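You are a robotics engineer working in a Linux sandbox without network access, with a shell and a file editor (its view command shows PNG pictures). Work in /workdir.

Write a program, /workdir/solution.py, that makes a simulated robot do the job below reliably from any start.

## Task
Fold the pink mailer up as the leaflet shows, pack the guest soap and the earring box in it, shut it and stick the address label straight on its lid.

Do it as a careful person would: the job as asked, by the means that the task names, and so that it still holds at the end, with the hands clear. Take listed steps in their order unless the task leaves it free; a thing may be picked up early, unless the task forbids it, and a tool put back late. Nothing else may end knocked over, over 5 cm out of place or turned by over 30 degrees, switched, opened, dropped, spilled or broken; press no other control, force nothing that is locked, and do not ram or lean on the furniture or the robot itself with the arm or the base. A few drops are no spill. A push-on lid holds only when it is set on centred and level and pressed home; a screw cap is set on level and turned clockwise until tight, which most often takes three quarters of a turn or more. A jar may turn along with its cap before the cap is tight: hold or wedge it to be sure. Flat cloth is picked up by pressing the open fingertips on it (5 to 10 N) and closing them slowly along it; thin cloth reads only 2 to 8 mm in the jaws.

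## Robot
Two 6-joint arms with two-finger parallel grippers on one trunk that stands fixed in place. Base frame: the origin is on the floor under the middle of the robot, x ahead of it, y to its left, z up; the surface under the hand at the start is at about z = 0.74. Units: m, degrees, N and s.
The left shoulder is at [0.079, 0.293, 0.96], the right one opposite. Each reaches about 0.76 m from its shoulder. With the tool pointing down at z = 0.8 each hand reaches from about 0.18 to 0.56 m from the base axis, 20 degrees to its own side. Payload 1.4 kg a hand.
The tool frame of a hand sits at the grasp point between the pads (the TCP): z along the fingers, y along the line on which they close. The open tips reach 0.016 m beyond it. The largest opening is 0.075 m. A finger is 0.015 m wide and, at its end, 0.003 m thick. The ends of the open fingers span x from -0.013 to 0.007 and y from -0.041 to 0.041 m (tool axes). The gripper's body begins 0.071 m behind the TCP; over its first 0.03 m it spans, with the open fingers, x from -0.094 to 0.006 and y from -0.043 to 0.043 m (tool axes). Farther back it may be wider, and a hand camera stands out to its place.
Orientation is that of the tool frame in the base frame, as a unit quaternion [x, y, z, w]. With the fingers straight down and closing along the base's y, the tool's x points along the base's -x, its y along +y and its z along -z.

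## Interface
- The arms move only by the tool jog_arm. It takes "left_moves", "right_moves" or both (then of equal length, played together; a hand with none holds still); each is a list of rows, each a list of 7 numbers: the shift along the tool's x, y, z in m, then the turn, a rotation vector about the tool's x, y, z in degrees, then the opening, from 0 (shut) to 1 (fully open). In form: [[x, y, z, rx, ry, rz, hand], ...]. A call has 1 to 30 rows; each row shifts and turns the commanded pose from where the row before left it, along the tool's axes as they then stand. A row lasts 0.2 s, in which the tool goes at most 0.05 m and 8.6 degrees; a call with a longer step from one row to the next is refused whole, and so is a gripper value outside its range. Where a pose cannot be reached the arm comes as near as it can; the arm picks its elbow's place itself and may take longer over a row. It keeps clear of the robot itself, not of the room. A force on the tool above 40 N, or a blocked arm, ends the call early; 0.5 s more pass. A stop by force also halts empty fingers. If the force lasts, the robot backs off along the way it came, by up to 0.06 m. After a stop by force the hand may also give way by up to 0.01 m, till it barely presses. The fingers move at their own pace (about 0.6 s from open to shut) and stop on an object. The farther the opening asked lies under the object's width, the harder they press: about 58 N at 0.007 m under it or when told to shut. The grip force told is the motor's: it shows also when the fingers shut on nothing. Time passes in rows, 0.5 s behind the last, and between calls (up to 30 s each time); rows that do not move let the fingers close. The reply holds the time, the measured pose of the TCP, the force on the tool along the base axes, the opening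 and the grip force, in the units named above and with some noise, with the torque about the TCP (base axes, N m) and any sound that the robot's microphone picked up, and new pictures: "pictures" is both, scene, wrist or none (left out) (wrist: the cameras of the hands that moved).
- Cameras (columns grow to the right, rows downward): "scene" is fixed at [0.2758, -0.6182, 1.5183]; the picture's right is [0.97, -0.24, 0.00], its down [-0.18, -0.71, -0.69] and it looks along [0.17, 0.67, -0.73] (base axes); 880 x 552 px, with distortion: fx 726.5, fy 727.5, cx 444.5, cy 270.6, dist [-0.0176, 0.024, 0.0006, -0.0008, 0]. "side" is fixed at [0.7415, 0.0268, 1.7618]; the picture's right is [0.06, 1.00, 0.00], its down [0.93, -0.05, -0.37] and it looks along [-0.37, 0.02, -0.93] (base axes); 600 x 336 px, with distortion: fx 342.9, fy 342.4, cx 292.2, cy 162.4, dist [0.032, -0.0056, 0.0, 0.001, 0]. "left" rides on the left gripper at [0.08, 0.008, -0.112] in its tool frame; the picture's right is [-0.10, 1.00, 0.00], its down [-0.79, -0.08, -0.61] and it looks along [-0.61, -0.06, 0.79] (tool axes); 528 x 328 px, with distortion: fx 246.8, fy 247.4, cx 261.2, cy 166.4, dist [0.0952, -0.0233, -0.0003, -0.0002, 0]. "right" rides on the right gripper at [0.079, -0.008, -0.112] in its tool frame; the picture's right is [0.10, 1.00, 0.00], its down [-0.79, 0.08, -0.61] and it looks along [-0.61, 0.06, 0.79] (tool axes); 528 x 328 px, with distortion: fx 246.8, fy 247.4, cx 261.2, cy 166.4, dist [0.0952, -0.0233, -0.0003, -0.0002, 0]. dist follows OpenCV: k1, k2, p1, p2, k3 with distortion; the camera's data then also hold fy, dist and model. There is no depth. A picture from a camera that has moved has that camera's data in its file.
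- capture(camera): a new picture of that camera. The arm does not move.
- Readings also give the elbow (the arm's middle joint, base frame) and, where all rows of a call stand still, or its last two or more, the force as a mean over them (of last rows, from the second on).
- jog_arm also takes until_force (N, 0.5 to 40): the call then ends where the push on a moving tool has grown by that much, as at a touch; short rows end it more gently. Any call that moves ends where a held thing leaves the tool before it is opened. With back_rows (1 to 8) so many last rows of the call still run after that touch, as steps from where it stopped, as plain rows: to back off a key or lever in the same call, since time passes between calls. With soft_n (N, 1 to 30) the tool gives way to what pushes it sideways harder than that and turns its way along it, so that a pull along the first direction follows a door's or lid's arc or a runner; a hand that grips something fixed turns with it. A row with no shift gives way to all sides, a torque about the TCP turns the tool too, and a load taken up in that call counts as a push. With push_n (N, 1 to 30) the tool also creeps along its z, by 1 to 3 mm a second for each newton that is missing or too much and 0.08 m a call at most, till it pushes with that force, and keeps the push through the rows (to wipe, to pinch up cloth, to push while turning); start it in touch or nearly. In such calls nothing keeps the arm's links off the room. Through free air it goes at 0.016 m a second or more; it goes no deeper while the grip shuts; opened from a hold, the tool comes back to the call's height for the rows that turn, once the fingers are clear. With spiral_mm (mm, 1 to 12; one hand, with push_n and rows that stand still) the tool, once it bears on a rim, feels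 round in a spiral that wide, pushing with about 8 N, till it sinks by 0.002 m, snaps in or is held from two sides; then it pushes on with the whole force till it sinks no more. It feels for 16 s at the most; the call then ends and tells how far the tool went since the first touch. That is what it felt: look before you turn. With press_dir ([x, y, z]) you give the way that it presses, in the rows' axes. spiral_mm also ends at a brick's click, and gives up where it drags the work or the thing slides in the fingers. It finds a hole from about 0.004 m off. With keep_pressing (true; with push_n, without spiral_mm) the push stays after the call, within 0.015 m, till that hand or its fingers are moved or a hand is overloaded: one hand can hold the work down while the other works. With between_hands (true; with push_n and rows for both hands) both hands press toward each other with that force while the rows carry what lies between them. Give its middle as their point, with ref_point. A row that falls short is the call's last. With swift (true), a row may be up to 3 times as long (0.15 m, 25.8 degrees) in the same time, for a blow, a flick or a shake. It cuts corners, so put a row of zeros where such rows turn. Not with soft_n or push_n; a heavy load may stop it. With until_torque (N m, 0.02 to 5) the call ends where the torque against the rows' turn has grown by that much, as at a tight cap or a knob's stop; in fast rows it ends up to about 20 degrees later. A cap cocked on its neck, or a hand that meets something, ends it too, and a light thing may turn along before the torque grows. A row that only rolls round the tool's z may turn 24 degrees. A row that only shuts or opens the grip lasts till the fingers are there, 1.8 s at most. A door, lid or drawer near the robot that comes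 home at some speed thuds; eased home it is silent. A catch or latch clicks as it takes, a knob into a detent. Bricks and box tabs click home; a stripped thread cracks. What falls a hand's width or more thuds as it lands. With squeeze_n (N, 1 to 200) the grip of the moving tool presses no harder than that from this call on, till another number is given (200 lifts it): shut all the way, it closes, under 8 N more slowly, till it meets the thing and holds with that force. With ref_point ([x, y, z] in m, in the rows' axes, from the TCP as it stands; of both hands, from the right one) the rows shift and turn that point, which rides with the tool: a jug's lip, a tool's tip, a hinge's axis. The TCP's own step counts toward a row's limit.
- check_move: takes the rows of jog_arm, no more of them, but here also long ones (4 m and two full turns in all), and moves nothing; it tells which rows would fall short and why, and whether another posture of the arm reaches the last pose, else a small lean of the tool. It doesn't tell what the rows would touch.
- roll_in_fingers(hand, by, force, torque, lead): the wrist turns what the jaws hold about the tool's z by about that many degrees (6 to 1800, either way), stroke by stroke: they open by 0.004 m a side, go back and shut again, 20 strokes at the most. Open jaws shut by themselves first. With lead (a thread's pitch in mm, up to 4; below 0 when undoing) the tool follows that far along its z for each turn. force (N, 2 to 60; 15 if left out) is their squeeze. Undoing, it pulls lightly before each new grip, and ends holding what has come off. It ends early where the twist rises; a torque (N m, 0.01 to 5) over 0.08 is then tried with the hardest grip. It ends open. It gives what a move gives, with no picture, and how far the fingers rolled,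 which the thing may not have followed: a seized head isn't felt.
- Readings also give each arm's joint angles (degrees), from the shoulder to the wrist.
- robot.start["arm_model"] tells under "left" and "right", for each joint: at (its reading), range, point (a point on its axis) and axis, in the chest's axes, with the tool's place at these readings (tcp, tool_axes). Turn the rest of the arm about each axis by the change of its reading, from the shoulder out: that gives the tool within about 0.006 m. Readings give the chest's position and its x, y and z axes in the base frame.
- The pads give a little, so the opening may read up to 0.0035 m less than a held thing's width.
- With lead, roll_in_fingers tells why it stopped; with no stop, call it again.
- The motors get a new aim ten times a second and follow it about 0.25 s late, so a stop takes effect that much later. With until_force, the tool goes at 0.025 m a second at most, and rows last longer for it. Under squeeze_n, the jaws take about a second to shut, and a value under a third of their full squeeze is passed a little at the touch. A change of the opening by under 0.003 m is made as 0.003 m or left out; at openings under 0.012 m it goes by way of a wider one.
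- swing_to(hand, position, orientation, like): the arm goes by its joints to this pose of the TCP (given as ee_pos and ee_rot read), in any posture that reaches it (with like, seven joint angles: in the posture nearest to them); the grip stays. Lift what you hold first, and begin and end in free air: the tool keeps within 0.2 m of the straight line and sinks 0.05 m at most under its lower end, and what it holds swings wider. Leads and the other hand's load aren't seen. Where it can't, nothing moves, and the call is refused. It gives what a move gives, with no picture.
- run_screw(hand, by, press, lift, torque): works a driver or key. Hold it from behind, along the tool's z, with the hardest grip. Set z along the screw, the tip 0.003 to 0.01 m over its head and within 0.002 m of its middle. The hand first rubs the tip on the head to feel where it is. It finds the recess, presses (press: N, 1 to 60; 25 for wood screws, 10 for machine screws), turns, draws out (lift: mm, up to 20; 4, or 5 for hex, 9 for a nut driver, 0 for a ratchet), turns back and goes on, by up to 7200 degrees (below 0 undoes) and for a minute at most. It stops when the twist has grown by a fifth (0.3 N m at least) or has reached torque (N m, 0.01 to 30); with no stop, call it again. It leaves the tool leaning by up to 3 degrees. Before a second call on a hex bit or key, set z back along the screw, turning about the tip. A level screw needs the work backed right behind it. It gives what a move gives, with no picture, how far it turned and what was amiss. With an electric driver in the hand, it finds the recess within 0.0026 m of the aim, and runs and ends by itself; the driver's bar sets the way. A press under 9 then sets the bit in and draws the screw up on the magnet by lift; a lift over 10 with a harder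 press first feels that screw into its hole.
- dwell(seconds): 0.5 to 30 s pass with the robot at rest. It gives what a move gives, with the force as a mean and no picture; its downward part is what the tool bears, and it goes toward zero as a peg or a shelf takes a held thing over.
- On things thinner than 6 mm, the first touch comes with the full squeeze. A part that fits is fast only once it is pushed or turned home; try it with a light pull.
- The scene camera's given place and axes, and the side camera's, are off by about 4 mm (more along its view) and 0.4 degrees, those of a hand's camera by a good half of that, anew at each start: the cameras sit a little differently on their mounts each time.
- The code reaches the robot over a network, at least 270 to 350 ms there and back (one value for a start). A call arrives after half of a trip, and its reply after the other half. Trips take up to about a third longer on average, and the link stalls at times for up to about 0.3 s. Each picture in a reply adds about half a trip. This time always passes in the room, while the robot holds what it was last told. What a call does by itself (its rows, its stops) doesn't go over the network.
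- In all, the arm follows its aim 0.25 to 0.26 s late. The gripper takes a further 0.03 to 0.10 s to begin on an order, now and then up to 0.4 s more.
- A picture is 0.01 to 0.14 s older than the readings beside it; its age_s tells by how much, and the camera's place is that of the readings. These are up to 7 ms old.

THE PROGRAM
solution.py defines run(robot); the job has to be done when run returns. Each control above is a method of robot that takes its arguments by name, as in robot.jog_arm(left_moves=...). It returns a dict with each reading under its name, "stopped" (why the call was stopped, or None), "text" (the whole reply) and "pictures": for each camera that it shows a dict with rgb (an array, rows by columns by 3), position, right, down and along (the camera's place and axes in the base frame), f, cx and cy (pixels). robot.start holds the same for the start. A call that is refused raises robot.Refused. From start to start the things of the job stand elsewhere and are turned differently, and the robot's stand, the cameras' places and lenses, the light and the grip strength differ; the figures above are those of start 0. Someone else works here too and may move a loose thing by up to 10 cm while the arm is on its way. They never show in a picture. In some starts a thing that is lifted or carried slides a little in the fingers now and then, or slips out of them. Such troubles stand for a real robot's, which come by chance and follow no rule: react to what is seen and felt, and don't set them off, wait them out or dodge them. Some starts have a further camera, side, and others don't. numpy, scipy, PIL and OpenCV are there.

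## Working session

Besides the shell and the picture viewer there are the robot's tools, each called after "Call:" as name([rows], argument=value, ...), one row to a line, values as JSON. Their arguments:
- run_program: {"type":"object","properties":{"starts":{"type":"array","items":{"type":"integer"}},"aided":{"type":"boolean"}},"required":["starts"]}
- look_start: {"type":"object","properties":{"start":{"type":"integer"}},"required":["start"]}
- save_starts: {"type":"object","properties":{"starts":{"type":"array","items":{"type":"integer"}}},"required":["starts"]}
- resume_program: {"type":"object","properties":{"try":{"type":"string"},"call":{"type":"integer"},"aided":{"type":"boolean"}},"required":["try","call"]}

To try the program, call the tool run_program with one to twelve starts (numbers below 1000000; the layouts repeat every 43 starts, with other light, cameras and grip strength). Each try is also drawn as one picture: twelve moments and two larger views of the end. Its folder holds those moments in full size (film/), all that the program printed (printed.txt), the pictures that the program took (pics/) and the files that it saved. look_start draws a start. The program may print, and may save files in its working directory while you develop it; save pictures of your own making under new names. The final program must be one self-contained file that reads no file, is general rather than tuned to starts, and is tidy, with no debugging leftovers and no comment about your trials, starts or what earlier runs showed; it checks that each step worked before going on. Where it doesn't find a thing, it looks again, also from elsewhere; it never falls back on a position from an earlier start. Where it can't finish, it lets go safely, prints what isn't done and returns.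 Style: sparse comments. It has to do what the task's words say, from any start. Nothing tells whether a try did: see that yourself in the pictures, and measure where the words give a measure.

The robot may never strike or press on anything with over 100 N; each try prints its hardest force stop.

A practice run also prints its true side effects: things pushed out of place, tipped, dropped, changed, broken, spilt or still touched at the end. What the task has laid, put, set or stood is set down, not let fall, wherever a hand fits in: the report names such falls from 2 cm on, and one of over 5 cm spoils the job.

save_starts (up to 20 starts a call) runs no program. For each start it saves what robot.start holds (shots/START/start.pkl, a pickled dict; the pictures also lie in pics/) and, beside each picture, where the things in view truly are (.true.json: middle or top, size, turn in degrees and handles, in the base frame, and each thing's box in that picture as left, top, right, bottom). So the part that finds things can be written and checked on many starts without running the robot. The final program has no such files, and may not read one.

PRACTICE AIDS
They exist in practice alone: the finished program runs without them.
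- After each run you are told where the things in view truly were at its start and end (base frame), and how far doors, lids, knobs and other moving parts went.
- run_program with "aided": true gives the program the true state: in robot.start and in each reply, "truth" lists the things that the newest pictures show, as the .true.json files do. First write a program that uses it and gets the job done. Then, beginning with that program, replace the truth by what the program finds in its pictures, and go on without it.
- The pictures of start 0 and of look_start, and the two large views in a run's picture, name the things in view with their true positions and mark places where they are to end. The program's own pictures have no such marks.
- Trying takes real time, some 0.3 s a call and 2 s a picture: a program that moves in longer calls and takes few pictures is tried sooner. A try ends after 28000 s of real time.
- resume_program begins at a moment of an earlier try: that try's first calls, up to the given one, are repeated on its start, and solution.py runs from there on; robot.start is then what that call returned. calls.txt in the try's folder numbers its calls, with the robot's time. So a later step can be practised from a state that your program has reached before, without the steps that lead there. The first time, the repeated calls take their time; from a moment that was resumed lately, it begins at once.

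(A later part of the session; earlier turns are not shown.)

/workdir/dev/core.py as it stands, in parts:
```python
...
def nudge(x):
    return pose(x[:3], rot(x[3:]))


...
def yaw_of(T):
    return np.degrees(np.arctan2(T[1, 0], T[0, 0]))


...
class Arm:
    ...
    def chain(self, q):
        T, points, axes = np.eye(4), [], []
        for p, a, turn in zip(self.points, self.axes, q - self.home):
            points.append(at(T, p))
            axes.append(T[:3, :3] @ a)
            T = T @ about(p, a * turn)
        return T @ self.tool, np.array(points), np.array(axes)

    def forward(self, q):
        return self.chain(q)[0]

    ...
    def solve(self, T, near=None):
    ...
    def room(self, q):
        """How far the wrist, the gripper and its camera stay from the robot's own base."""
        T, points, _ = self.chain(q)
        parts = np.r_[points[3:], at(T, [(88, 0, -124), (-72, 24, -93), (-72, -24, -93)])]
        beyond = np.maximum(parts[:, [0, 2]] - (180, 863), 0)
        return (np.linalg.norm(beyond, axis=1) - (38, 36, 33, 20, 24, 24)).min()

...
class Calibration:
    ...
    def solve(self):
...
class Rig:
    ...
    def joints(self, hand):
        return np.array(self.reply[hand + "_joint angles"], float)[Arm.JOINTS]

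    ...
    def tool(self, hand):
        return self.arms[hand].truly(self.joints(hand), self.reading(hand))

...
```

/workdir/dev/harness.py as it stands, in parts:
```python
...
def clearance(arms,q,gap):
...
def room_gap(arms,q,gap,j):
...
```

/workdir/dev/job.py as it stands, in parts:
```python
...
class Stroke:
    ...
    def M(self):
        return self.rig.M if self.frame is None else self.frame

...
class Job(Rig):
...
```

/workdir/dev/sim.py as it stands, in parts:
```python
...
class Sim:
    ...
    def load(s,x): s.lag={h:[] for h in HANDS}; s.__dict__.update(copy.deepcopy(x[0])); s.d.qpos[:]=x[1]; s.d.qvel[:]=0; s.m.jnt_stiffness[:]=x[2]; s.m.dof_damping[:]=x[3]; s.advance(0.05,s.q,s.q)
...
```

```bash
cd /workdir && grep -vE "^ +(find)" runs/059_start186/log.txt | grep -B4 -m1 -A1 "TROUBLE" | cut -c1-170; python3 - <<'EOF'
import sys,pickle; sys.path.insert(0,'/workdir/dev')
from first import *
L=pickle.load(open('/workdir/runs/059_start186/log.pkl','rb')); S=pickle.load(open('/workdir/runs/059_start186/states.pkl','rb'))
for e in [e for e in L if e.get('stopped')][:4]:
    st=pickle.loads(S[e['n']]); j=Job.__new__(Job); j.__dict__.update(st); j.reply=e
    print(e['n'],e['right_joint angles'],e['right_ee_pos'],e['right_contact_force'],j.M[:2,3],j.work[:2,3],round(j.arms['right'].room(j.joints('right'))),room_gap(j.arms,{h:j.joints(h) for h in HANDS},j.gap,j),clearance(j.arms,{h:j.joints(h) for h in HANDS},j.gap))
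print(j.feeder[:2,3],yaw_of(j.feeder),j.edge)
EOF
```

```text
   seeF 0.88 0.3s [ 0 -1  0]
67 256s watch:242 l[-28.5  82.7   5.9] F[ 2  2 17] w0.0 r[205.7 -25.6 165.6] F[-2 -2  0] w0.0 M(-5,11,1,t24) B=24 F=82 LBE=91 LFE=90 LI=1 LT=1 LW=33 LWg=0 L=4 RBE=90 RI=0
   see 0.67 0.0s [3 1 0] L:0/4
68 260s crease_side:453 r[199.4 -28.2  40.9] F[ 0 -5 14] w74.0 M(-7,10,1,t24) B=24 LBE=91 LFE=90 LW=33 LWg=0 L=4 RBE=90 RFE=93 RI=0 RT=-0 RW=2 STOP row 16 (right hand): t
TROUBLE stopped in row 16 (right hand): the force on the tool passed its limit at 56 N (the readings are from after th ['crease_side:453', 'run:255', 'play:847']
69 265s retreat:292 l[-191.5  -58.4  172.3] F[0 2 0] w0.0 r[200.5 -21.1 164.9] F[1 2 0] w0.0 M(-7,9,1,t21) F=82 LFE=90 LI=1 LT=1 LW=33 RBE=90 RFE=93 RI=0 RT=-0 RW=1
68 [-3.2, 18.5, 0.0, 134.3, 22.6, 64.8, 4.9] [0.3075, -0.2396, 0.7944] [-5.3, 0.7, 14.4] [342.3 -40.1] [345. -40.] 28 (28, 'rightfinger', 'FEEDER') (53, 'right', 'BASE')
75 [-1.9, 18.4, 0.0, 134.8, 20.9, 65.5, 6.9] [0.3091, -0.2346, 0.7923] [-4.4, 1.2, 13.4] [342.1 -39.4] [345. -40.] 27 (30, 'rightfinger', 'FEEDER') (52, 'right', 'BASE')
82 [-1.7, 18.5, 0.0, 134.9, 20.9, 65.2, 6.5] [0.3083, -0.2328, 0.7922] [-4.1, -0.7, 13.9] [342.1 -39.1] [345. -40.] 26 (30, 'rightfinger', 'FEEDER') (51, 'right', 'BASE')
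89 [-2.5, 18.5, 0.0, 134.5, 21.9, 62.6, 5.1] [0.3074, -0.2311, 0.7961] [0.3, -0.4, 3.1] [342. -39.] [345. -40.] 28 (31, 'rightfinger', 'FEEDER') (53, 'right', 'BASE')
[ 354.4 -410.8] -53.5 137.0
```

```bash
cd /workdir && cat > /tmp/rows.py <<'EOF'
import sys,pickle; sys.path.insert(0,'/workdir/dev')
from first import *
d,n,h=sys.argv[1],int(sys.argv[2]),{'l':'left','r':'right'}[sys.argv[3]]; a,b=(map(int,sys.argv[4].split('-')) if len(sys.argv)>4 else (0,30))
L={e['n']:e for e in pickle.load(open(f'/workdir/runs/{d}/log.pkl','rb'))}; S=pickle.load(open(f'/workdir/runs/{d}/states.pkl','rb'))
j=Job.__new__(Job); j.__dict__.update(pickle.loads(S[n-1])); j.reply=L[n-1]; T=j.aim[h]; arm=j.arms[h]; q=j.joints(h); print('err',arm.error,'before',q,at(j.tool(h),TIP),L[n-1][h+'_contact_force'],'floor',j.floor[h])
for i,r in enumerate(L[n]['kw'][h+'_moves']):
    T=T@nudge(np.array(r[:6])*[1000,1000,1000,1,1,1]); q=arm.solve(T,q); qs={k:j.joints(k) for k in HANDS}; qs[h]=q
    if a<=i+1<=b: print(i+1,q.round(),at(arm.forward(q+arm.error),TIP),round(r[6]*75),round(arm.room(q)),room_gap(j.arms,qs,{**j.gap,h:r[6]*75},j))
j.reply=L[n]; print('after',j.joints(h),at(j.tool(h),TIP),L[n][h+'_contact_force'],L[n]['stopped'])
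EOF
python3 /tmp/rows.py 059_start184 9 r 0-7; python3 /tmp/rows.py 059_start186 68 r 12-19
```

```text
err [-0.2 -0.2  0.2  1.   0.6  2.6] before [  9.9  19.7 139.9   7.4  75.8 -81.9] [ 351.7 -248.6  743.1] [-4.3, 0.2, 23.7] floor -0.4356001883332893
1 [  9.  23. 136.   6.  76. -83.] [ 375.3 -249.8  741.4] 0 125 (19, 'rightcam', 'FEEDER')
2 [  9.  24. 133.   6.  76. -84.] [ 398.1 -249.5  744.6] 0 144 (22, 'rightcam', 'FEEDER')
3 [  8.  27. 129.   8.  76. -85.] [ 412.7 -247.8  744.4] 0 158 (21, 'rightcam', 'FEEDER')
4 [  8.  29. 125.  10.  76. -85.] [ 427.1 -246.2  744.1] 0 173 (21, 'rightcam', 'FEEDER')
5 [  8.  30. 122.  11.  76. -85.] [ 437.1 -244.1  743.9] 0 183 (20, 'rightcam', 'FEEDER')
6 [  8.  32. 120.  12.  76. -85.] [ 447.  -242.1  743.7] 0 193 (20, 'rightcam', 'FEEDER')
7 [  8.  34. 117.  13.  76. -85.] [ 456.9 -240.   743.5] 0 203 (20, 'rightcam', 'FEEDER')
after [  8.7  26.1 127.2  20.6  74.4 -81.4] [ 368.7 -246.9  744.5] [1.6, 0.8, 7.1] stopped in row 5 (right hand): the force on the tool passed its limit at 41 N (the readings are from after the stop); the commanded pose is now the measured one
err [-1.2 -0.3  0.8  2.1 -0.9 -2.8] before [  9.8 -10.4 126.6  49.3  73.  -51.4] [ 299.6 -240.8  905.6] [-2.0, 1.7, -0.2] floor -0.39468171325415624
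12 [ -6.  16. 132.  27.  62.   1.] [ 303.2 -243.7  801.4] 75 43 (34, 'rightfinger', 'FEEDER')
13 [ -5.  18. 134.  23.  62.   3.] [ 303.8 -236.1  789.5] 75 33 (29, 'rightfinger', 'FEEDER')
14 [ -3.  20. 135.  19.  62.   5.] [ 304.5 -228.6  777.7] 75 24 (24, 'rightfinger', 'FEEDER')
15 [ -1.  22. 135.  15.  62.   7.] [ 305.1 -221.1  765.8] 75 17 (24, 'rightfinger', 'FEEDER')
16 [  1.  22. 136.  14.  62.  10.] [ 306.1 -209.1  765.8] 75 18 (33, 'rightfinger', 'FEEDER')
17 [  1.  19. 135.  18.  62.  10.] [ 307.1 -209.1  781.6] 75 29 (38, 'rightfinger', 'FEEDER')
18 [  1.  16. 133.  22.  62.   9.] [ 308.1 -209.1  797.4] 75 41 (48, 'rightfinger', 'FEEDER')
19 [  1.  15. 131.  25.  62.  10.] [ 313.  -206.6  807.9] 75 53 (55, 'rightfinger', 'FEEDER')
after [ -3.2  18.5 134.3  22.6  64.8   4.9] [ 297.7 -236.5  780.9] [-5.3, 0.7, 14.4] stopped in row 16 (right hand): the force on the tool passed its limit at 56 N (the readings are from after the stop); the commanded pose is now the measured one
```

```bash
cd /workdir && ls runs/059_start186/film/; python3 - <<'EOF'
import sys,pickle; sys.path.insert(0,'/workdir/dev')
from first import *
import glob
# smallest 'room' reached without a stop, and at stops, by part
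rows=[]
for d in sorted(glob.glob('/workdir/runs/05[79]_*')):
    L=pickle.load(open(d+'/log.pkl','rb')); S=pickle.load(open(d+'/states.pkl','rb')); E={e['n']:e for e in L}
    for e in L:
        n=e['n']
        if n-1 not in S or 'kw' not in e or n<8: continue
        j=Job.__new__(Job); j.__dict__.update(pickle.loads(S[n-1])); j.reply=E[n-1]
        for h in HANDS:
            if h+'_moves' not in e['kw'] or not e['tag'].startswith(('crease_side','fold_front','roll_side','fold_back')): continue
            T=j.aim[h]; arm=j.arms[h]; q=j.joints(h); best=(999,)
            for r in e['kw'][h+'_moves']:
                T=T@nudge(np.array(r[:6])*[1000,1000,1000,1,1,1])
                try: q=arm.solve(T,q)
                except Exception: continue
                C,P,_=arm.chain(q); parts=np.r_[P[3:],at(C,[(88,0,-124),(-72,24,-93),(-72,-24,-93)])]; dd=np.linalg.norm(np.maximum(parts[:,[0,2]]-(180,863),0),axis=1)-(38,36,33,20,24,24)
                best=min(best,(round(dd.min()),int(dd.argmin()),tuple(parts[dd.argmin()].round()),tuple(q.round())))
            if best[0]<22: rows.append((best,d[-3:],n,h[0],e['tag'],bool(e.get('stopped'))))
for r in sorted(rows)[:22]: print(*r[0][:2],np.array(r[0][2]),np.array(r[0][3]),*r[1:])
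EOF
```

```text
00_0s.png
01_18s.png
02_34s.png
03_51s.png
04_74s.png
05_97s.png
06_126s.png
07_150s.png
08_198s.png
09_238s.png
10_283s.png
11_326s.png
-6 3 [ 194. -274.  839.] [ 45.  -1. 167. -17.  81. -39.] 186 60 r fold_front_ear:475 False
-3 3 [ 197. -111.  842.] [ 61.  28. 127.   1.  97. -10.] 189 81 r fold_front_ear:475 False
0 4 [185.  57. 886.] [ 66.  24. 132.  -9.  91. -22.] 179 88 r fold_front_ear:467 True
4 4 [196. -43. 885.] [ 54.  11. 152. -16.  87. -30.] 171 50 r fold_front_ear:467 False
6 4 [204.  12. 881.] [ 59.  20. 139. -11.  90. -28.] 194 55 r fold_front_ear:475 False
9 4 [209.  -8. 880.] [ 57.  18. 143. -10.  89. -25.] 172 69 r fold_front_ear:467 False
9 5 [208.  75. 880.] [ 45.  11. 152. -10.  78. -48.] 186 56 l fold_front_ear:475 False
14 4 [213.  61. 881.] [ 63.  27. 127.  -4.  93. -25.] 177 55 r fold_front_ear:467 False
16 5 [216. -24. 880.] [ 61.  22. 137. -15. 101. -38.] 186 42 l fold_front:412 False
17 3 [ 211. -267.  882.] [ -1.  22. 136.  15.  62.   8.] 186 75 r crease_side:453 True
17 3 [ 211. -266.  882.] [ -1.  22. 136.  15.  62.   8.] 186 82 r crease_side:453 True
17 3 [ 211. -266.  882.] [ -1.  22. 136.  15.  62.   8.] 186 89 r crease_side:453 True
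17 3 [ 212. -271.  882.] [ -1.  22. 135.  15.  62.   7.] 186 68 r crease_side:453 True
21 5 [220. 258. 883.] [ -6.   3. 159.  12.  60. -99.] 179 84 l fold_front_ear:467 False
```

```bash
cd /workdir; wc -l dev/*.py; cat dev/job.py | sed -n 1,400p
```

```text
    10 dev/boot.py
    24 dev/common.py
   932 dev/core.py
   623 dev/core_ctx11.py
   628 dev/core_ctx14.py
   661 dev/core_ctx16.py
   702 dev/core_ctx17a.py
   917 dev/core_ctx18a.py
   921 dev/core_ctx19a.py
   921 dev/core_ctx21a.py
     5 dev/dry.py
    22 dev/events.py
    17 dev/evload.py
    18 dev/evs2.py
    29 dev/evt.py
    28 dev/evt2.py
    15 dev/evt3.py
    96 dev/exp.py
   108 dev/first.py
   118 dev/first_ctx14.py
    94 dev/first_ctx16.py
    29 dev/fric.py
    26 dev/geom.py
   136 dev/harness.py
  1337 dev/job.py
   564 dev/job_ctx10.py
   584 dev/job_ctx11.py
   600 dev/job_ctx12.py
   649 dev/job_ctx14.py
   903 dev/job_ctx15.py
   972 dev/job_ctx16.py
   967 dev/job_ctx17a.py
  1210 dev/job_ctx18a.py
  1229 dev/job_ctx19a.py
  1302 dev/job_ctx21a.py
   392 dev/job_ctx9.py
   155 dev/job_old.py
    24 dev/kfit.py
    24 dev/kin.py
    60 dev/lab_exp.py
    74 dev/lib.py
    18 dev/local.py
    59 dev/outl.py
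     8 dev/pics.py
    16 dev/replay.py
    30 dev/scan.py
    20 dev/sheet.py
    20 dev/show.py
   148 dev/sim.py
     4 dev/sol_hybrid.py
    22 dev/stiff.py
    15 dev/summ.py
    37 dev/synth.py
    26 dev/t_fing.py
    15 dev/t_fing2.py
   156 dev/track_old.py
    35 dev/wfit.py
 18755 total
from core import *

FEEDER, LID = 75.0, 64.0
PACK_LEAN = 32
# Width between the jaws, length and height; and places in the mailer.
SIZES = {"guest soap": (45, 70, 18), "earring box": (50, 50, 18), "label": (90, 66, 0)}
PACKING = {"guest soap": (-33, 10, 0), "earring box": (31, 8, 0)}
LID_FLAPS = ("tuck", "left wing", "right wing")


def dotted(*corners):
    return panel_rim(list(corners), 15, 0)[:, 0]


# Places on the flat blank for the fingertips that slide it.
PADS = [vec(s * x, y, CARD) for s in (-1, 1) for x, y in ((190, 0), (113, -78), (108, 165), (50, -82), (45, 238), (113, 78))]
LABEL_PLACE = pose(20 * X)
BOX_RIM = dotted(*rectangle(95, 53))

# For each part of the work: where the blank or a low part of a hand comes, the least x that leaves
# the hands room before the robot's base, and the mailer's turn.
CREASING = np.r_[OUTLINE[::3, 0], dotted((135, -120), (280, -110), (297, -20), (285, 40), (205, 115), (135, 128))], 345, 0
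ROLLING = dotted((135, -160), (262, -160), (262, -15), (245, 25), (222, 54), (135, 54)), 390, 0
CLOSING = dotted((93, -52), (240, 30), (235, 70), (200, 88), (93, 88)), 395, -5


class Stroke:
    """Rows for one hand, laid out in the mailer's frame as the path of one fingertip."""

    def __init__(self, rig, hand, R, side=(0, 0, 0), gap=0.0, frame=None):
        self.rig, self.hand, self.frame = rig, hand, frame
        self.finger = np.sign(np.round(R[:, 1] @ side, 3))
        self.p, self.R, self.gap, self.force = None, R, gap, np.zeros(3)
        self.path, self.gaps, self.forces = [], [], []
        self.floor, self.moment = rig.floor[hand], np.zeros(3)

    @property
    def M(self):
        return self.rig.M if self.frame is None else self.frame

    def tip(self, R, gap):
        return vec(np.clip(-1 - 30 * R[2, 0], -5, 4.5), self.finger * gap / 2, 16)

    def pose(self, p, R, gap):
        return placed(self.M, p + self.floor * Z, R, self.tip(R, gap))

    def add(self, rows):
        self.path += rows
        self.gaps += [self.gap] * len(rows)
        self.forces += [self.force] * len(rows)
        return self

    def arrive(self, p, height=90, step=25.0):
        gap, self.gap, self.p = self.gap, self.rig.gap[self.hand], np.asarray(p, float)
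        self.add(self.rig.rise(self.hand, TABLE + height, step))
        self.gap = gap
        start = self.path[-1] if self.path else None
        return self.add(self.rig.cross(self.hand, self.pose(p, self.R, gap), TABLE + height, step, start))

    def to(self, p=None, R=None, gap=None, force=(0, 0, 0), step=12.0, rows=1, moment=(0, 0, 0)):
        p = self.p if p is None else np.asarray(p, float)
        R, gap = self.R if R is None else R, self.gap if gap is None else gap
        p0, R0, gap0, force0, moment0, turn = self.p, self.R, self.gap, self.force, self.moment, rotvec(R @ self.R.T)
        sizes = np.linalg.norm(p - p0) / step, np.linalg.norm(turn) / 7, abs(gap - gap0) / 20, rows
        arm, near = self.rig.arms[self.hand], self.rig.joints(self.hand)
        bend = arm.joints_near(self.pose(p, R, gap), near, TIP) - arm.joints_near(self.pose(p0, R0, gap0), near, TIP)
        count = int(np.ceil(max(*sizes, abs(bend[:4]).max() / max(4, step / 3)) - 1e-6))
        for s in np.arange(1, count + 1) / count:
            self.p, self.R = p0 + s * (p - p0), rot(s * turn) @ R0
            self.gap, self.force = gap0 + s * (gap - gap0), force0 + s * (force - force0)
            self.moment, axes = moment0 + s * (moment - moment0), self.M[:3, :3]
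            T = self.rig.command(self.hand, self.pose(self.p, self.R, self.gap),
                                 axes @ self.force, self.tip(self.R, self.gap), axes @ self.moment)
            self.add(self.rig.line(self.hand, [T], 45, 8.4, self.path[-1] if self.path else None))
        return self

    def reached(self):
        return at(inv(self.M) @ self.rig.tool(self.hand), self.tip(self.R, self.gap)) - self.floor * Z

    def touched(self, height):
        """Takes heights from here on from the surface that the fingertip presses on."""
        error = self.reached()[2] - height
        self.floor, self.p = self.floor + error, self.p - error * Z
        sunk = 0.19 * (-self.force[2] - 10)
        self.rig.floor[self.hand] = np.clip((self.rig.floor[self.hand] + self.floor + sunk) / 2, -6, 6)

    def stay(self):
        """Goes on from where the fingertip now is."""
        self.p = self.reached() * (1, 1, 0) + self.p * Z

    def rebase(self, turned=False):
        self.R = self.M[:3, :3].T @ self.rig.tool(self.hand)[:3, :3] if turned else self.R
        self.p = self.reached()
        return self

    def by(self, d, **how):
        return self.to(self.p + d, **how)

    def wait(self, rows):
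        return self.to(force=self.force, rows=rows, moment=self.moment)


class Crease:
    """A crease of the flat blank, and the upright plane in which its flap is folded."""

    def __init__(self, origin, inward, length):
        self.origin, self.inward, self.length = vec(*origin, 0), inward, length

    def point(self, u, z):
        return self.origin + u * self.inward + z * Z

    def along(self, angle):
        return Z * sin(angle) - self.inward * cos(angle)

    def arc(self, angle, radius):
        return self.origin + Z * CARD / 2 + radius * self.along(angle)

    def tilted(self, R, tilt):
        return rot(np.cross(self.inward, Z) * tilt) @ R


def upright(body, lean):
    return facing(leaning((body, lean)), body)


def label_tab(R):
    """Where on the label's free edge a hand with these axes pinches it: at the corner toward its own bulk."""
    return vec(-32 * np.sign(R[0, 2] + 0.8 * R[0, 0]), -22, 0) + 3 * unit(R[:, 2] * (1, 1, 0))


def label_way(R, height):
    """The fingertips at the label's edge, drawn back from it, and lifted clear."""
    p, back = label_tab(R) + (height - 10 * R[2, 2]) * Z, -unit(R[:, 2] * (1, 1, 0))
    return p, p + 32 * back, p + 45 * back + 40 * Z, p + 45 * Z


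def peeling(R, p, roll):
    """The fingertips' place and axes after they have rolled the label's pinched corner up."""
    side = np.sign(p[0])
    T = about(vec(15 * side, 0, FEEDER), -side * roll * Y)
    return at(T, p), T[:3, :3] @ R


def side_creases(*hands):
    return [f"{hand} {name}" for hand in hands for name in ("wall", "top", "inner")]


def turned_like(P, like, name):
    """Of a block's poses that look the same, the one nearest to like."""
    turn = wrap(yaw_of(P) - yaw_of(like), 90 if SIZES[name][0] == SIZES[name][1] else 180)
    return flat_pose(*P[:2, 3], yaw_of(like) + turn)


def on_lid(lid, x, y=196):
    return at(panel_poses({"back": 90, "lid": lid})["lid"], (x, y, 0))


class Job(Rig):
    def __init__(self, robot):
        super().__init__(robot)
        self.angles = dict.fromkeys(NAMES, 0.0)
        self.loose, self.locked, self.things = set(), set(), {}
        self.M = self.work = self.feeder = self.leaflet = self.edge = None
        self.pressed = self.peeled = self.laid = False
        self.doubts = []

    def find_blank(self):
        view = self.view("scene")
        grid = table_grid((430, 0), 400, 8, CARD)
        _, M = match_blank(view, grid, range(0, 360, 6))
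        T, _, _ = view.fit(inv(view.T) @ M, OUTLINE, (12, 7, 4, 3), [30] * 3 + [2] * 3)
        M = view.T @ T
        ray = M[:3, 3] - view.T[:3, 3]
        self.M = flat_pose(*(M[:3, 3] + ray * (TABLE - M[2, 3]) / ray[2] / 2)[:2], yaw_of(M))
        self.balance("scene", self.M)

    def sight(self, calibration, hand, rough):
        """Adds a hand's picture of the flat blank and of its own fingers to the calibration."""
        view = self.view(hand)
        given = view.T
        calibration.add_fingers(hand, view, self.reading(hand))
        view.T, M = self.camera(hand, view), self.M
        if rough:
            grid = table_grid(M[:2, 3], 330, 5, CARD)
            _, M = match_blank(view, grid, yaw_of(M) + np.arange(-12, 13, 3))
        reaches = (22, 14, 8, 5, 3, 3) if rough else (12, 7, 4, 3)
        T, info, good = view.fit(inv(view.T) @ M, OUTLINE, reaches, [25] * 3 + [5] * 3)
        if good.sum() > 40:
            calibration.add(hand, self.joints(hand), given, T, info)
        return good.sum() > 40

    def calibrate(self):
        """Returns whether both hands saw the blank well, and in one place."""
        calibration, seen = Calibration(self.arms), dict.fromkeys(HANDS, 0)
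        calibration.new_place(self.M, (7, 7, 0.6))
        centre = flat_pose(np.clip(self.M[0, 3], 380, 500), np.clip(self.M[1, 3], -70, 70), -90)
        for k, (p, lean, body) in enumerate((
                ((170, -40, 170), [], (-0.8, 0.6)),
                ((175, 40, 110), [(-X, 15)], (-1, -0.4)),
                ((120, -110, 110), [(-X, 30)], (0, 1)),
                ((175, -20, 100), [(Y, 30)], (-1, 0.1)))):
            paths = {}
            for h, s in SIDE.items():
                flip = vec(s, 1, 1)
                R = facing(leaning(*lean) * flip, vec(*body, 0) * flip)
                paths[h] = self.cross(h, self.eased(h, placed(centre, p * flip, R)), TABLE + 100)
            self.play(paths, dict.fromkeys(HANDS, OPEN), rest=1, pictures="wrist")
            for h in HANDS:
                seen[h] += self.sight(calibration, h, rough=not seen[h])
            self.M = calibration.solve()
            for h in HANDS:
                if seen[h] and h not in self.tints:
                    self.balance(h, self.M)
        return min(seen.values()) > 2 and np.mean(calibration.misfit) < 40

    def track(self, sights, unsure, starts=()):
        tracker = Tracker(sights, self.M, self.angles, self.loose)
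        if starts:
            tracker.search(starts)
        return tracker.follow(unsure), tracker

    def locate(self, *unsure, free=False):
        """Brings the mailer's place and angles up to date. The creases named may stand at any angle."""
        self.loose |= set(unsure)
        sights = lambda: [Sight(self.look(hand), (1, 0.3) if free else (2, 0.8)) for hand in HANDS]
        fits = [self.track(sights(), unsure)]
        best = lambda: max(fits, key=lambda fit: fit[0])
        if best()[0] < 0.58:
            self.reply["pictures"] = {}
            fits += [self.track(sights(), unsure, starts) for starts in ((), [self.M])]
        if best()[0] < 0.58 and free:
            starts = [self.M @ pose(R=rot(Z * turn)) for turn in (0, 45, -45, 110, -110, 180)]
            fits += [self.track(sights(), NAMES), self.track(sights() + [Sight(self.look("scene"), (5, 0.5))], unsure, starts)]
        self.share, tracker = best()
        if self.share > (0.35 if free else 0.48):
            self.M, self.angles = tracker.M, dict(zip(NAMES, tracker.angles))
            self.loose |= {name for name, leeway in zip(NAMES, tracker.leeway) if leeway > 2}
        elif free:
            raise Trouble("the mailer is not to be seen")

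    def watch(self, *strokes, unsure=(), **options):
        self.run(*strokes, pictures="wrist", **options)
        self.locate(*unsure)

    def rock(self, up):
        """Expects the base to rock up on the back crease, as when the back wall is pinned, or to lie flat."""
        bend = self.angles["base"] + self.angles["back"]
        self.angles.update(base=bend * up, back=bend * (not up))

    def run(self, *strokes, **options):
        paths = {s.hand: s.path for s in strokes}
        gaps = {s.hand: [self.gap[s.hand]] + s.gaps for s in strokes}
        for s in strokes:
            s.path, s.gaps, s.forces = [], [], []
        self.play(paths, gaps, **options)

    def pin(self, hand, p, force=9, height=100, lean=25, tilt=8, heading=0, above=14, down=True):
        """Shut fingers, leaning away from the other hand, that press on the card."""
        inward = -SIDE[hand] * X
        R = facing(leaning((inward, lean), (Y, tilt)), inward * cos(heading) + Y * sin(heading))
        p = vec(*p, CARD)[:3]
        high = pose(Z * above) @ placed(self.M, p, R)
        R = self.M[:3, :3].T @ self.eased(hand, high)[:3, :3]
        stroke = Stroke(self, hand, R).arrive(p + (above - CARD) * Z, height)
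        return stroke.to(p, step=6).to(force=-Z * force, rows=2) if down else stroke

    def aside(self, hand):
        """Takes a hand, with shut fingers, to where it is out of the way and sees the whole mailer."""
        s = SIDE[hand]
        if self.angles["back"] > 60:
            p, R = (s * 185, -72, 195), upright(-s * X, 30)
        else:
            p, R = (s * 205, -40, 165), upright(vec(-s * cos(25), sin(25), 0), 22)
        for share in (0, 0.35, 0.7, 1):
            square = flat_pose(*(self.M[:2, 3] + share * (vec(400, 0) - self.M[:2, 3])), -90)
            try:
                axes = square[:3, :3].T @ self.eased(hand, placed(square, p, R))[:3, :3]
                stroke = Stroke(self, hand, axes, gap=self.gap[hand], frame=square).arrive(p, 120)
                break
            except Unreachable:
                if share == 1:
                    raise
        stroke.gap = 0
        return stroke.wait(1 + int(self.gap[hand] / 40))

    def retreat(self):
        holding = {hand: self.width(hand) + 22 for hand in HANDS if self.gap[hand] < self.width(hand) - 1.5}
        if holding:
            self.play({}, holding, rest=2, squeeze_n=200)
        for tries_left in (2, 1, 0):
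            try:
                self.run(*(self.aside(hand) for hand in HANDS), pictures="wrist", squeeze_n=200)
                break
            except Blocked:
                if not tries_left:
                    raise
        for hand in HANDS:
            drift = offset(inv(self.aim[hand]) @ self.reading(hand))
            if np.linalg.norm(drift[:3]) > 9 or np.linalg.norm(drift[3:]) > 3:
                self.aim[hand] = self.reading(hand)
                self.adrift.add(hand)
        self.settle()

    def clear(self, *unsure):
        self.retreat()
        self.locate(*unsure, *self.loose & {"base", "back"}, free=True)

    def stance(self, hand, crease, body, lean, *keys):
        """Tool axes for work on a crease: leaning along it no more than it takes to reach the keys (u, z, tilt)."""
        for lean in range(lean, 40, 3):
            R = upright(body, lean)
            if self.reaches(hand, *(placed(self.M, crease.point(u, z), crease.tilted(R, tilt)) for u, z, tilt in keys)):
                return R
        raise Unreachable("a flap is out of reach")

    def catch(self, hand, crease, R, pin, push=6):
        """Sets one fingertip on the table and lets it slide up against a flat flap's cut edge."""
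        length = crease.length
        stroke = Stroke(self, hand, crease.tilted(R, 4), -crease.inward, OPEN)
        stroke.arrive(crease.point(-length - 6, 10), 70).to(crease.point(-length - 6, -2), force=-7 * Z, step=5)
        self.run(stroke.wait(1))
        stroke.touched(0)
        stroke.to(crease.point(-length, 0), force=push * crease.inward - 7 * Z, rows=2)
        stroke.to(force=push * crease.inward - Z, rows=5)
        self.brace(pin, stroke)
        return stroke

    def brace(self, pin, stroke, share=0.6):
        """Lets the pinning hand lean against the stroke's push, row by row."""
        for force in stroke.forces[len(pin.path):]:
            pin.to(force=pin.force * Z - share * force * (1, 1, 0), rows=1, step=200)

    def chase(self, stroke, pin, most, within=6):
        """Pushes harder while the fingertip, measured from the pinning one, lags behind its goal."""
        for _ in range(3):
            ahead = unit(stroke.force * (1, 1, 0))
            lag = (stroke.p - stroke.reached() - pin.p + pin.reached()) @ ahead
            force = stroke.force + 0.25 * lag * ahead
            if lag < within or np.linalg.norm(stroke.force[:2]) > most - 0.5:
                return
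            force[:2] *= min(1, most / np.linalg.norm(force[:2]))
            self.brace(pin, stroke.to(force=force, rows=2).wait(1), 0.8)
            self.run(stroke, pin)

    def carry(self, stroke, pin, crease, R, keys):
        """Takes a flap through the keys: angle, radius less its length, tilt, opening, thrust along it, push across it."""
        for angle, short, tilt, gap, thrust, push in keys:
            force = push * crease.along(angle + 90) - thrust * crease.along(angle)
            stroke.to(crease.arc(angle, crease.length - short) - Z, crease.tilted(R, tilt), gap, force, step=18)
        self.brace(pin, stroke)

    def let_up(self, stroke, pin, crease, start=155):
        for angle in range(start, 60, -20):
            stroke.to(crease.arc(angle, crease.length - 8), step=20)
        stroke.to(crease.arc(70, crease.length + 25), step=20)
        self.brace(pin, stroke)
        self.run(stroke, pin)

    def fold_back_ear(self, hand, thrust=10):
        s = SIDE[hand]
        crease = Crease((s * 90, 76), -s * X, 49)
        R = self.stance(hand, crease, Y, 3, (30, 50, 0), (60, 5, 20))
        pin = self.pin(OTHER[hand], (-s * 46, 82), 20, lean=30)
        self.watch(pin, self.aside(hand))
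        pin.stay()
        pin.touched(CARD)
        if self.angles[hand + " back ear"] < 12:
            stroke = self.catch(hand, crease, R, pin)
            self.carry(stroke, pin, crease, R, [(angle, 0, 4, OPEN, share * thrust, 1)
                                                for angle, share in ((8, 0.8), (20, 1), (35, 1), (50, 0.8))])
            self.carry(stroke, pin, crease, R, ((68, 0, 6, 55, 5, 2), (88, 4, 12, 35, 3, 2)))
        else:
            stroke = Stroke(self, hand, crease.tilted(R, 20), -crease.inward, 35).arrive(crease.point(-58, 4), 70)
            self.carry(stroke, pin, crease, R, [(angle, short, 20, 35, 0, 1) for angle, short in ((4, 4), (20, 7), (45, 10), (68, 10), (88, 10))])
        self.run(stroke, pin)
        self.carry(stroke, pin, crease, R, [(angle, 10, 20, 25, 0, push) for angle, push in ((108, 2), (130, 3), (150, 3), (171, 7))])
        self.run(stroke, pin)
        self.angles[hand + " back ear"] = 90
        self.let_up(stroke, pin, crease)

    def crease_back(self, hand):
        """Bends the back wall up once, so that the base rocks off the table when that wall is pressed down."""
        stroke, lean = self.take_back_ear(hand, 0, (34, 31), 0)
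        self.haul(self.work, stroke)
        turn = 62 - lean
        self.turn_back(stroke, turn)
        self.run(stroke)
        self.turn_back(stroke, -0.55 * turn, 3)
        self.angles.update(base=18, back=0)
        self.run(stroke.to(gap=36).wait(1).by(vec(0, -15, 55), step=25))

    def scoop(self, hand, crease, R, u, z, tilt=29):
        """Slides one open finger down past a raised edge at (u, z) and in under it."""
        slope = sin(tilt) / cos(tilt)
        stroke = Stroke(self, hand, crease.tilted(R, tilt), -crease.inward, OPEN)
        stroke.arrive(crease.point(u - 12 - 10 * slope, z + 10), 125)
        stroke.to(crease.point(u - 9 + (z - 8) * slope, 8), step=15)
        return stroke.to(crease.point(u + 3 + (z - 8) * slope, 8))

    def fold_front(self, hand):
```

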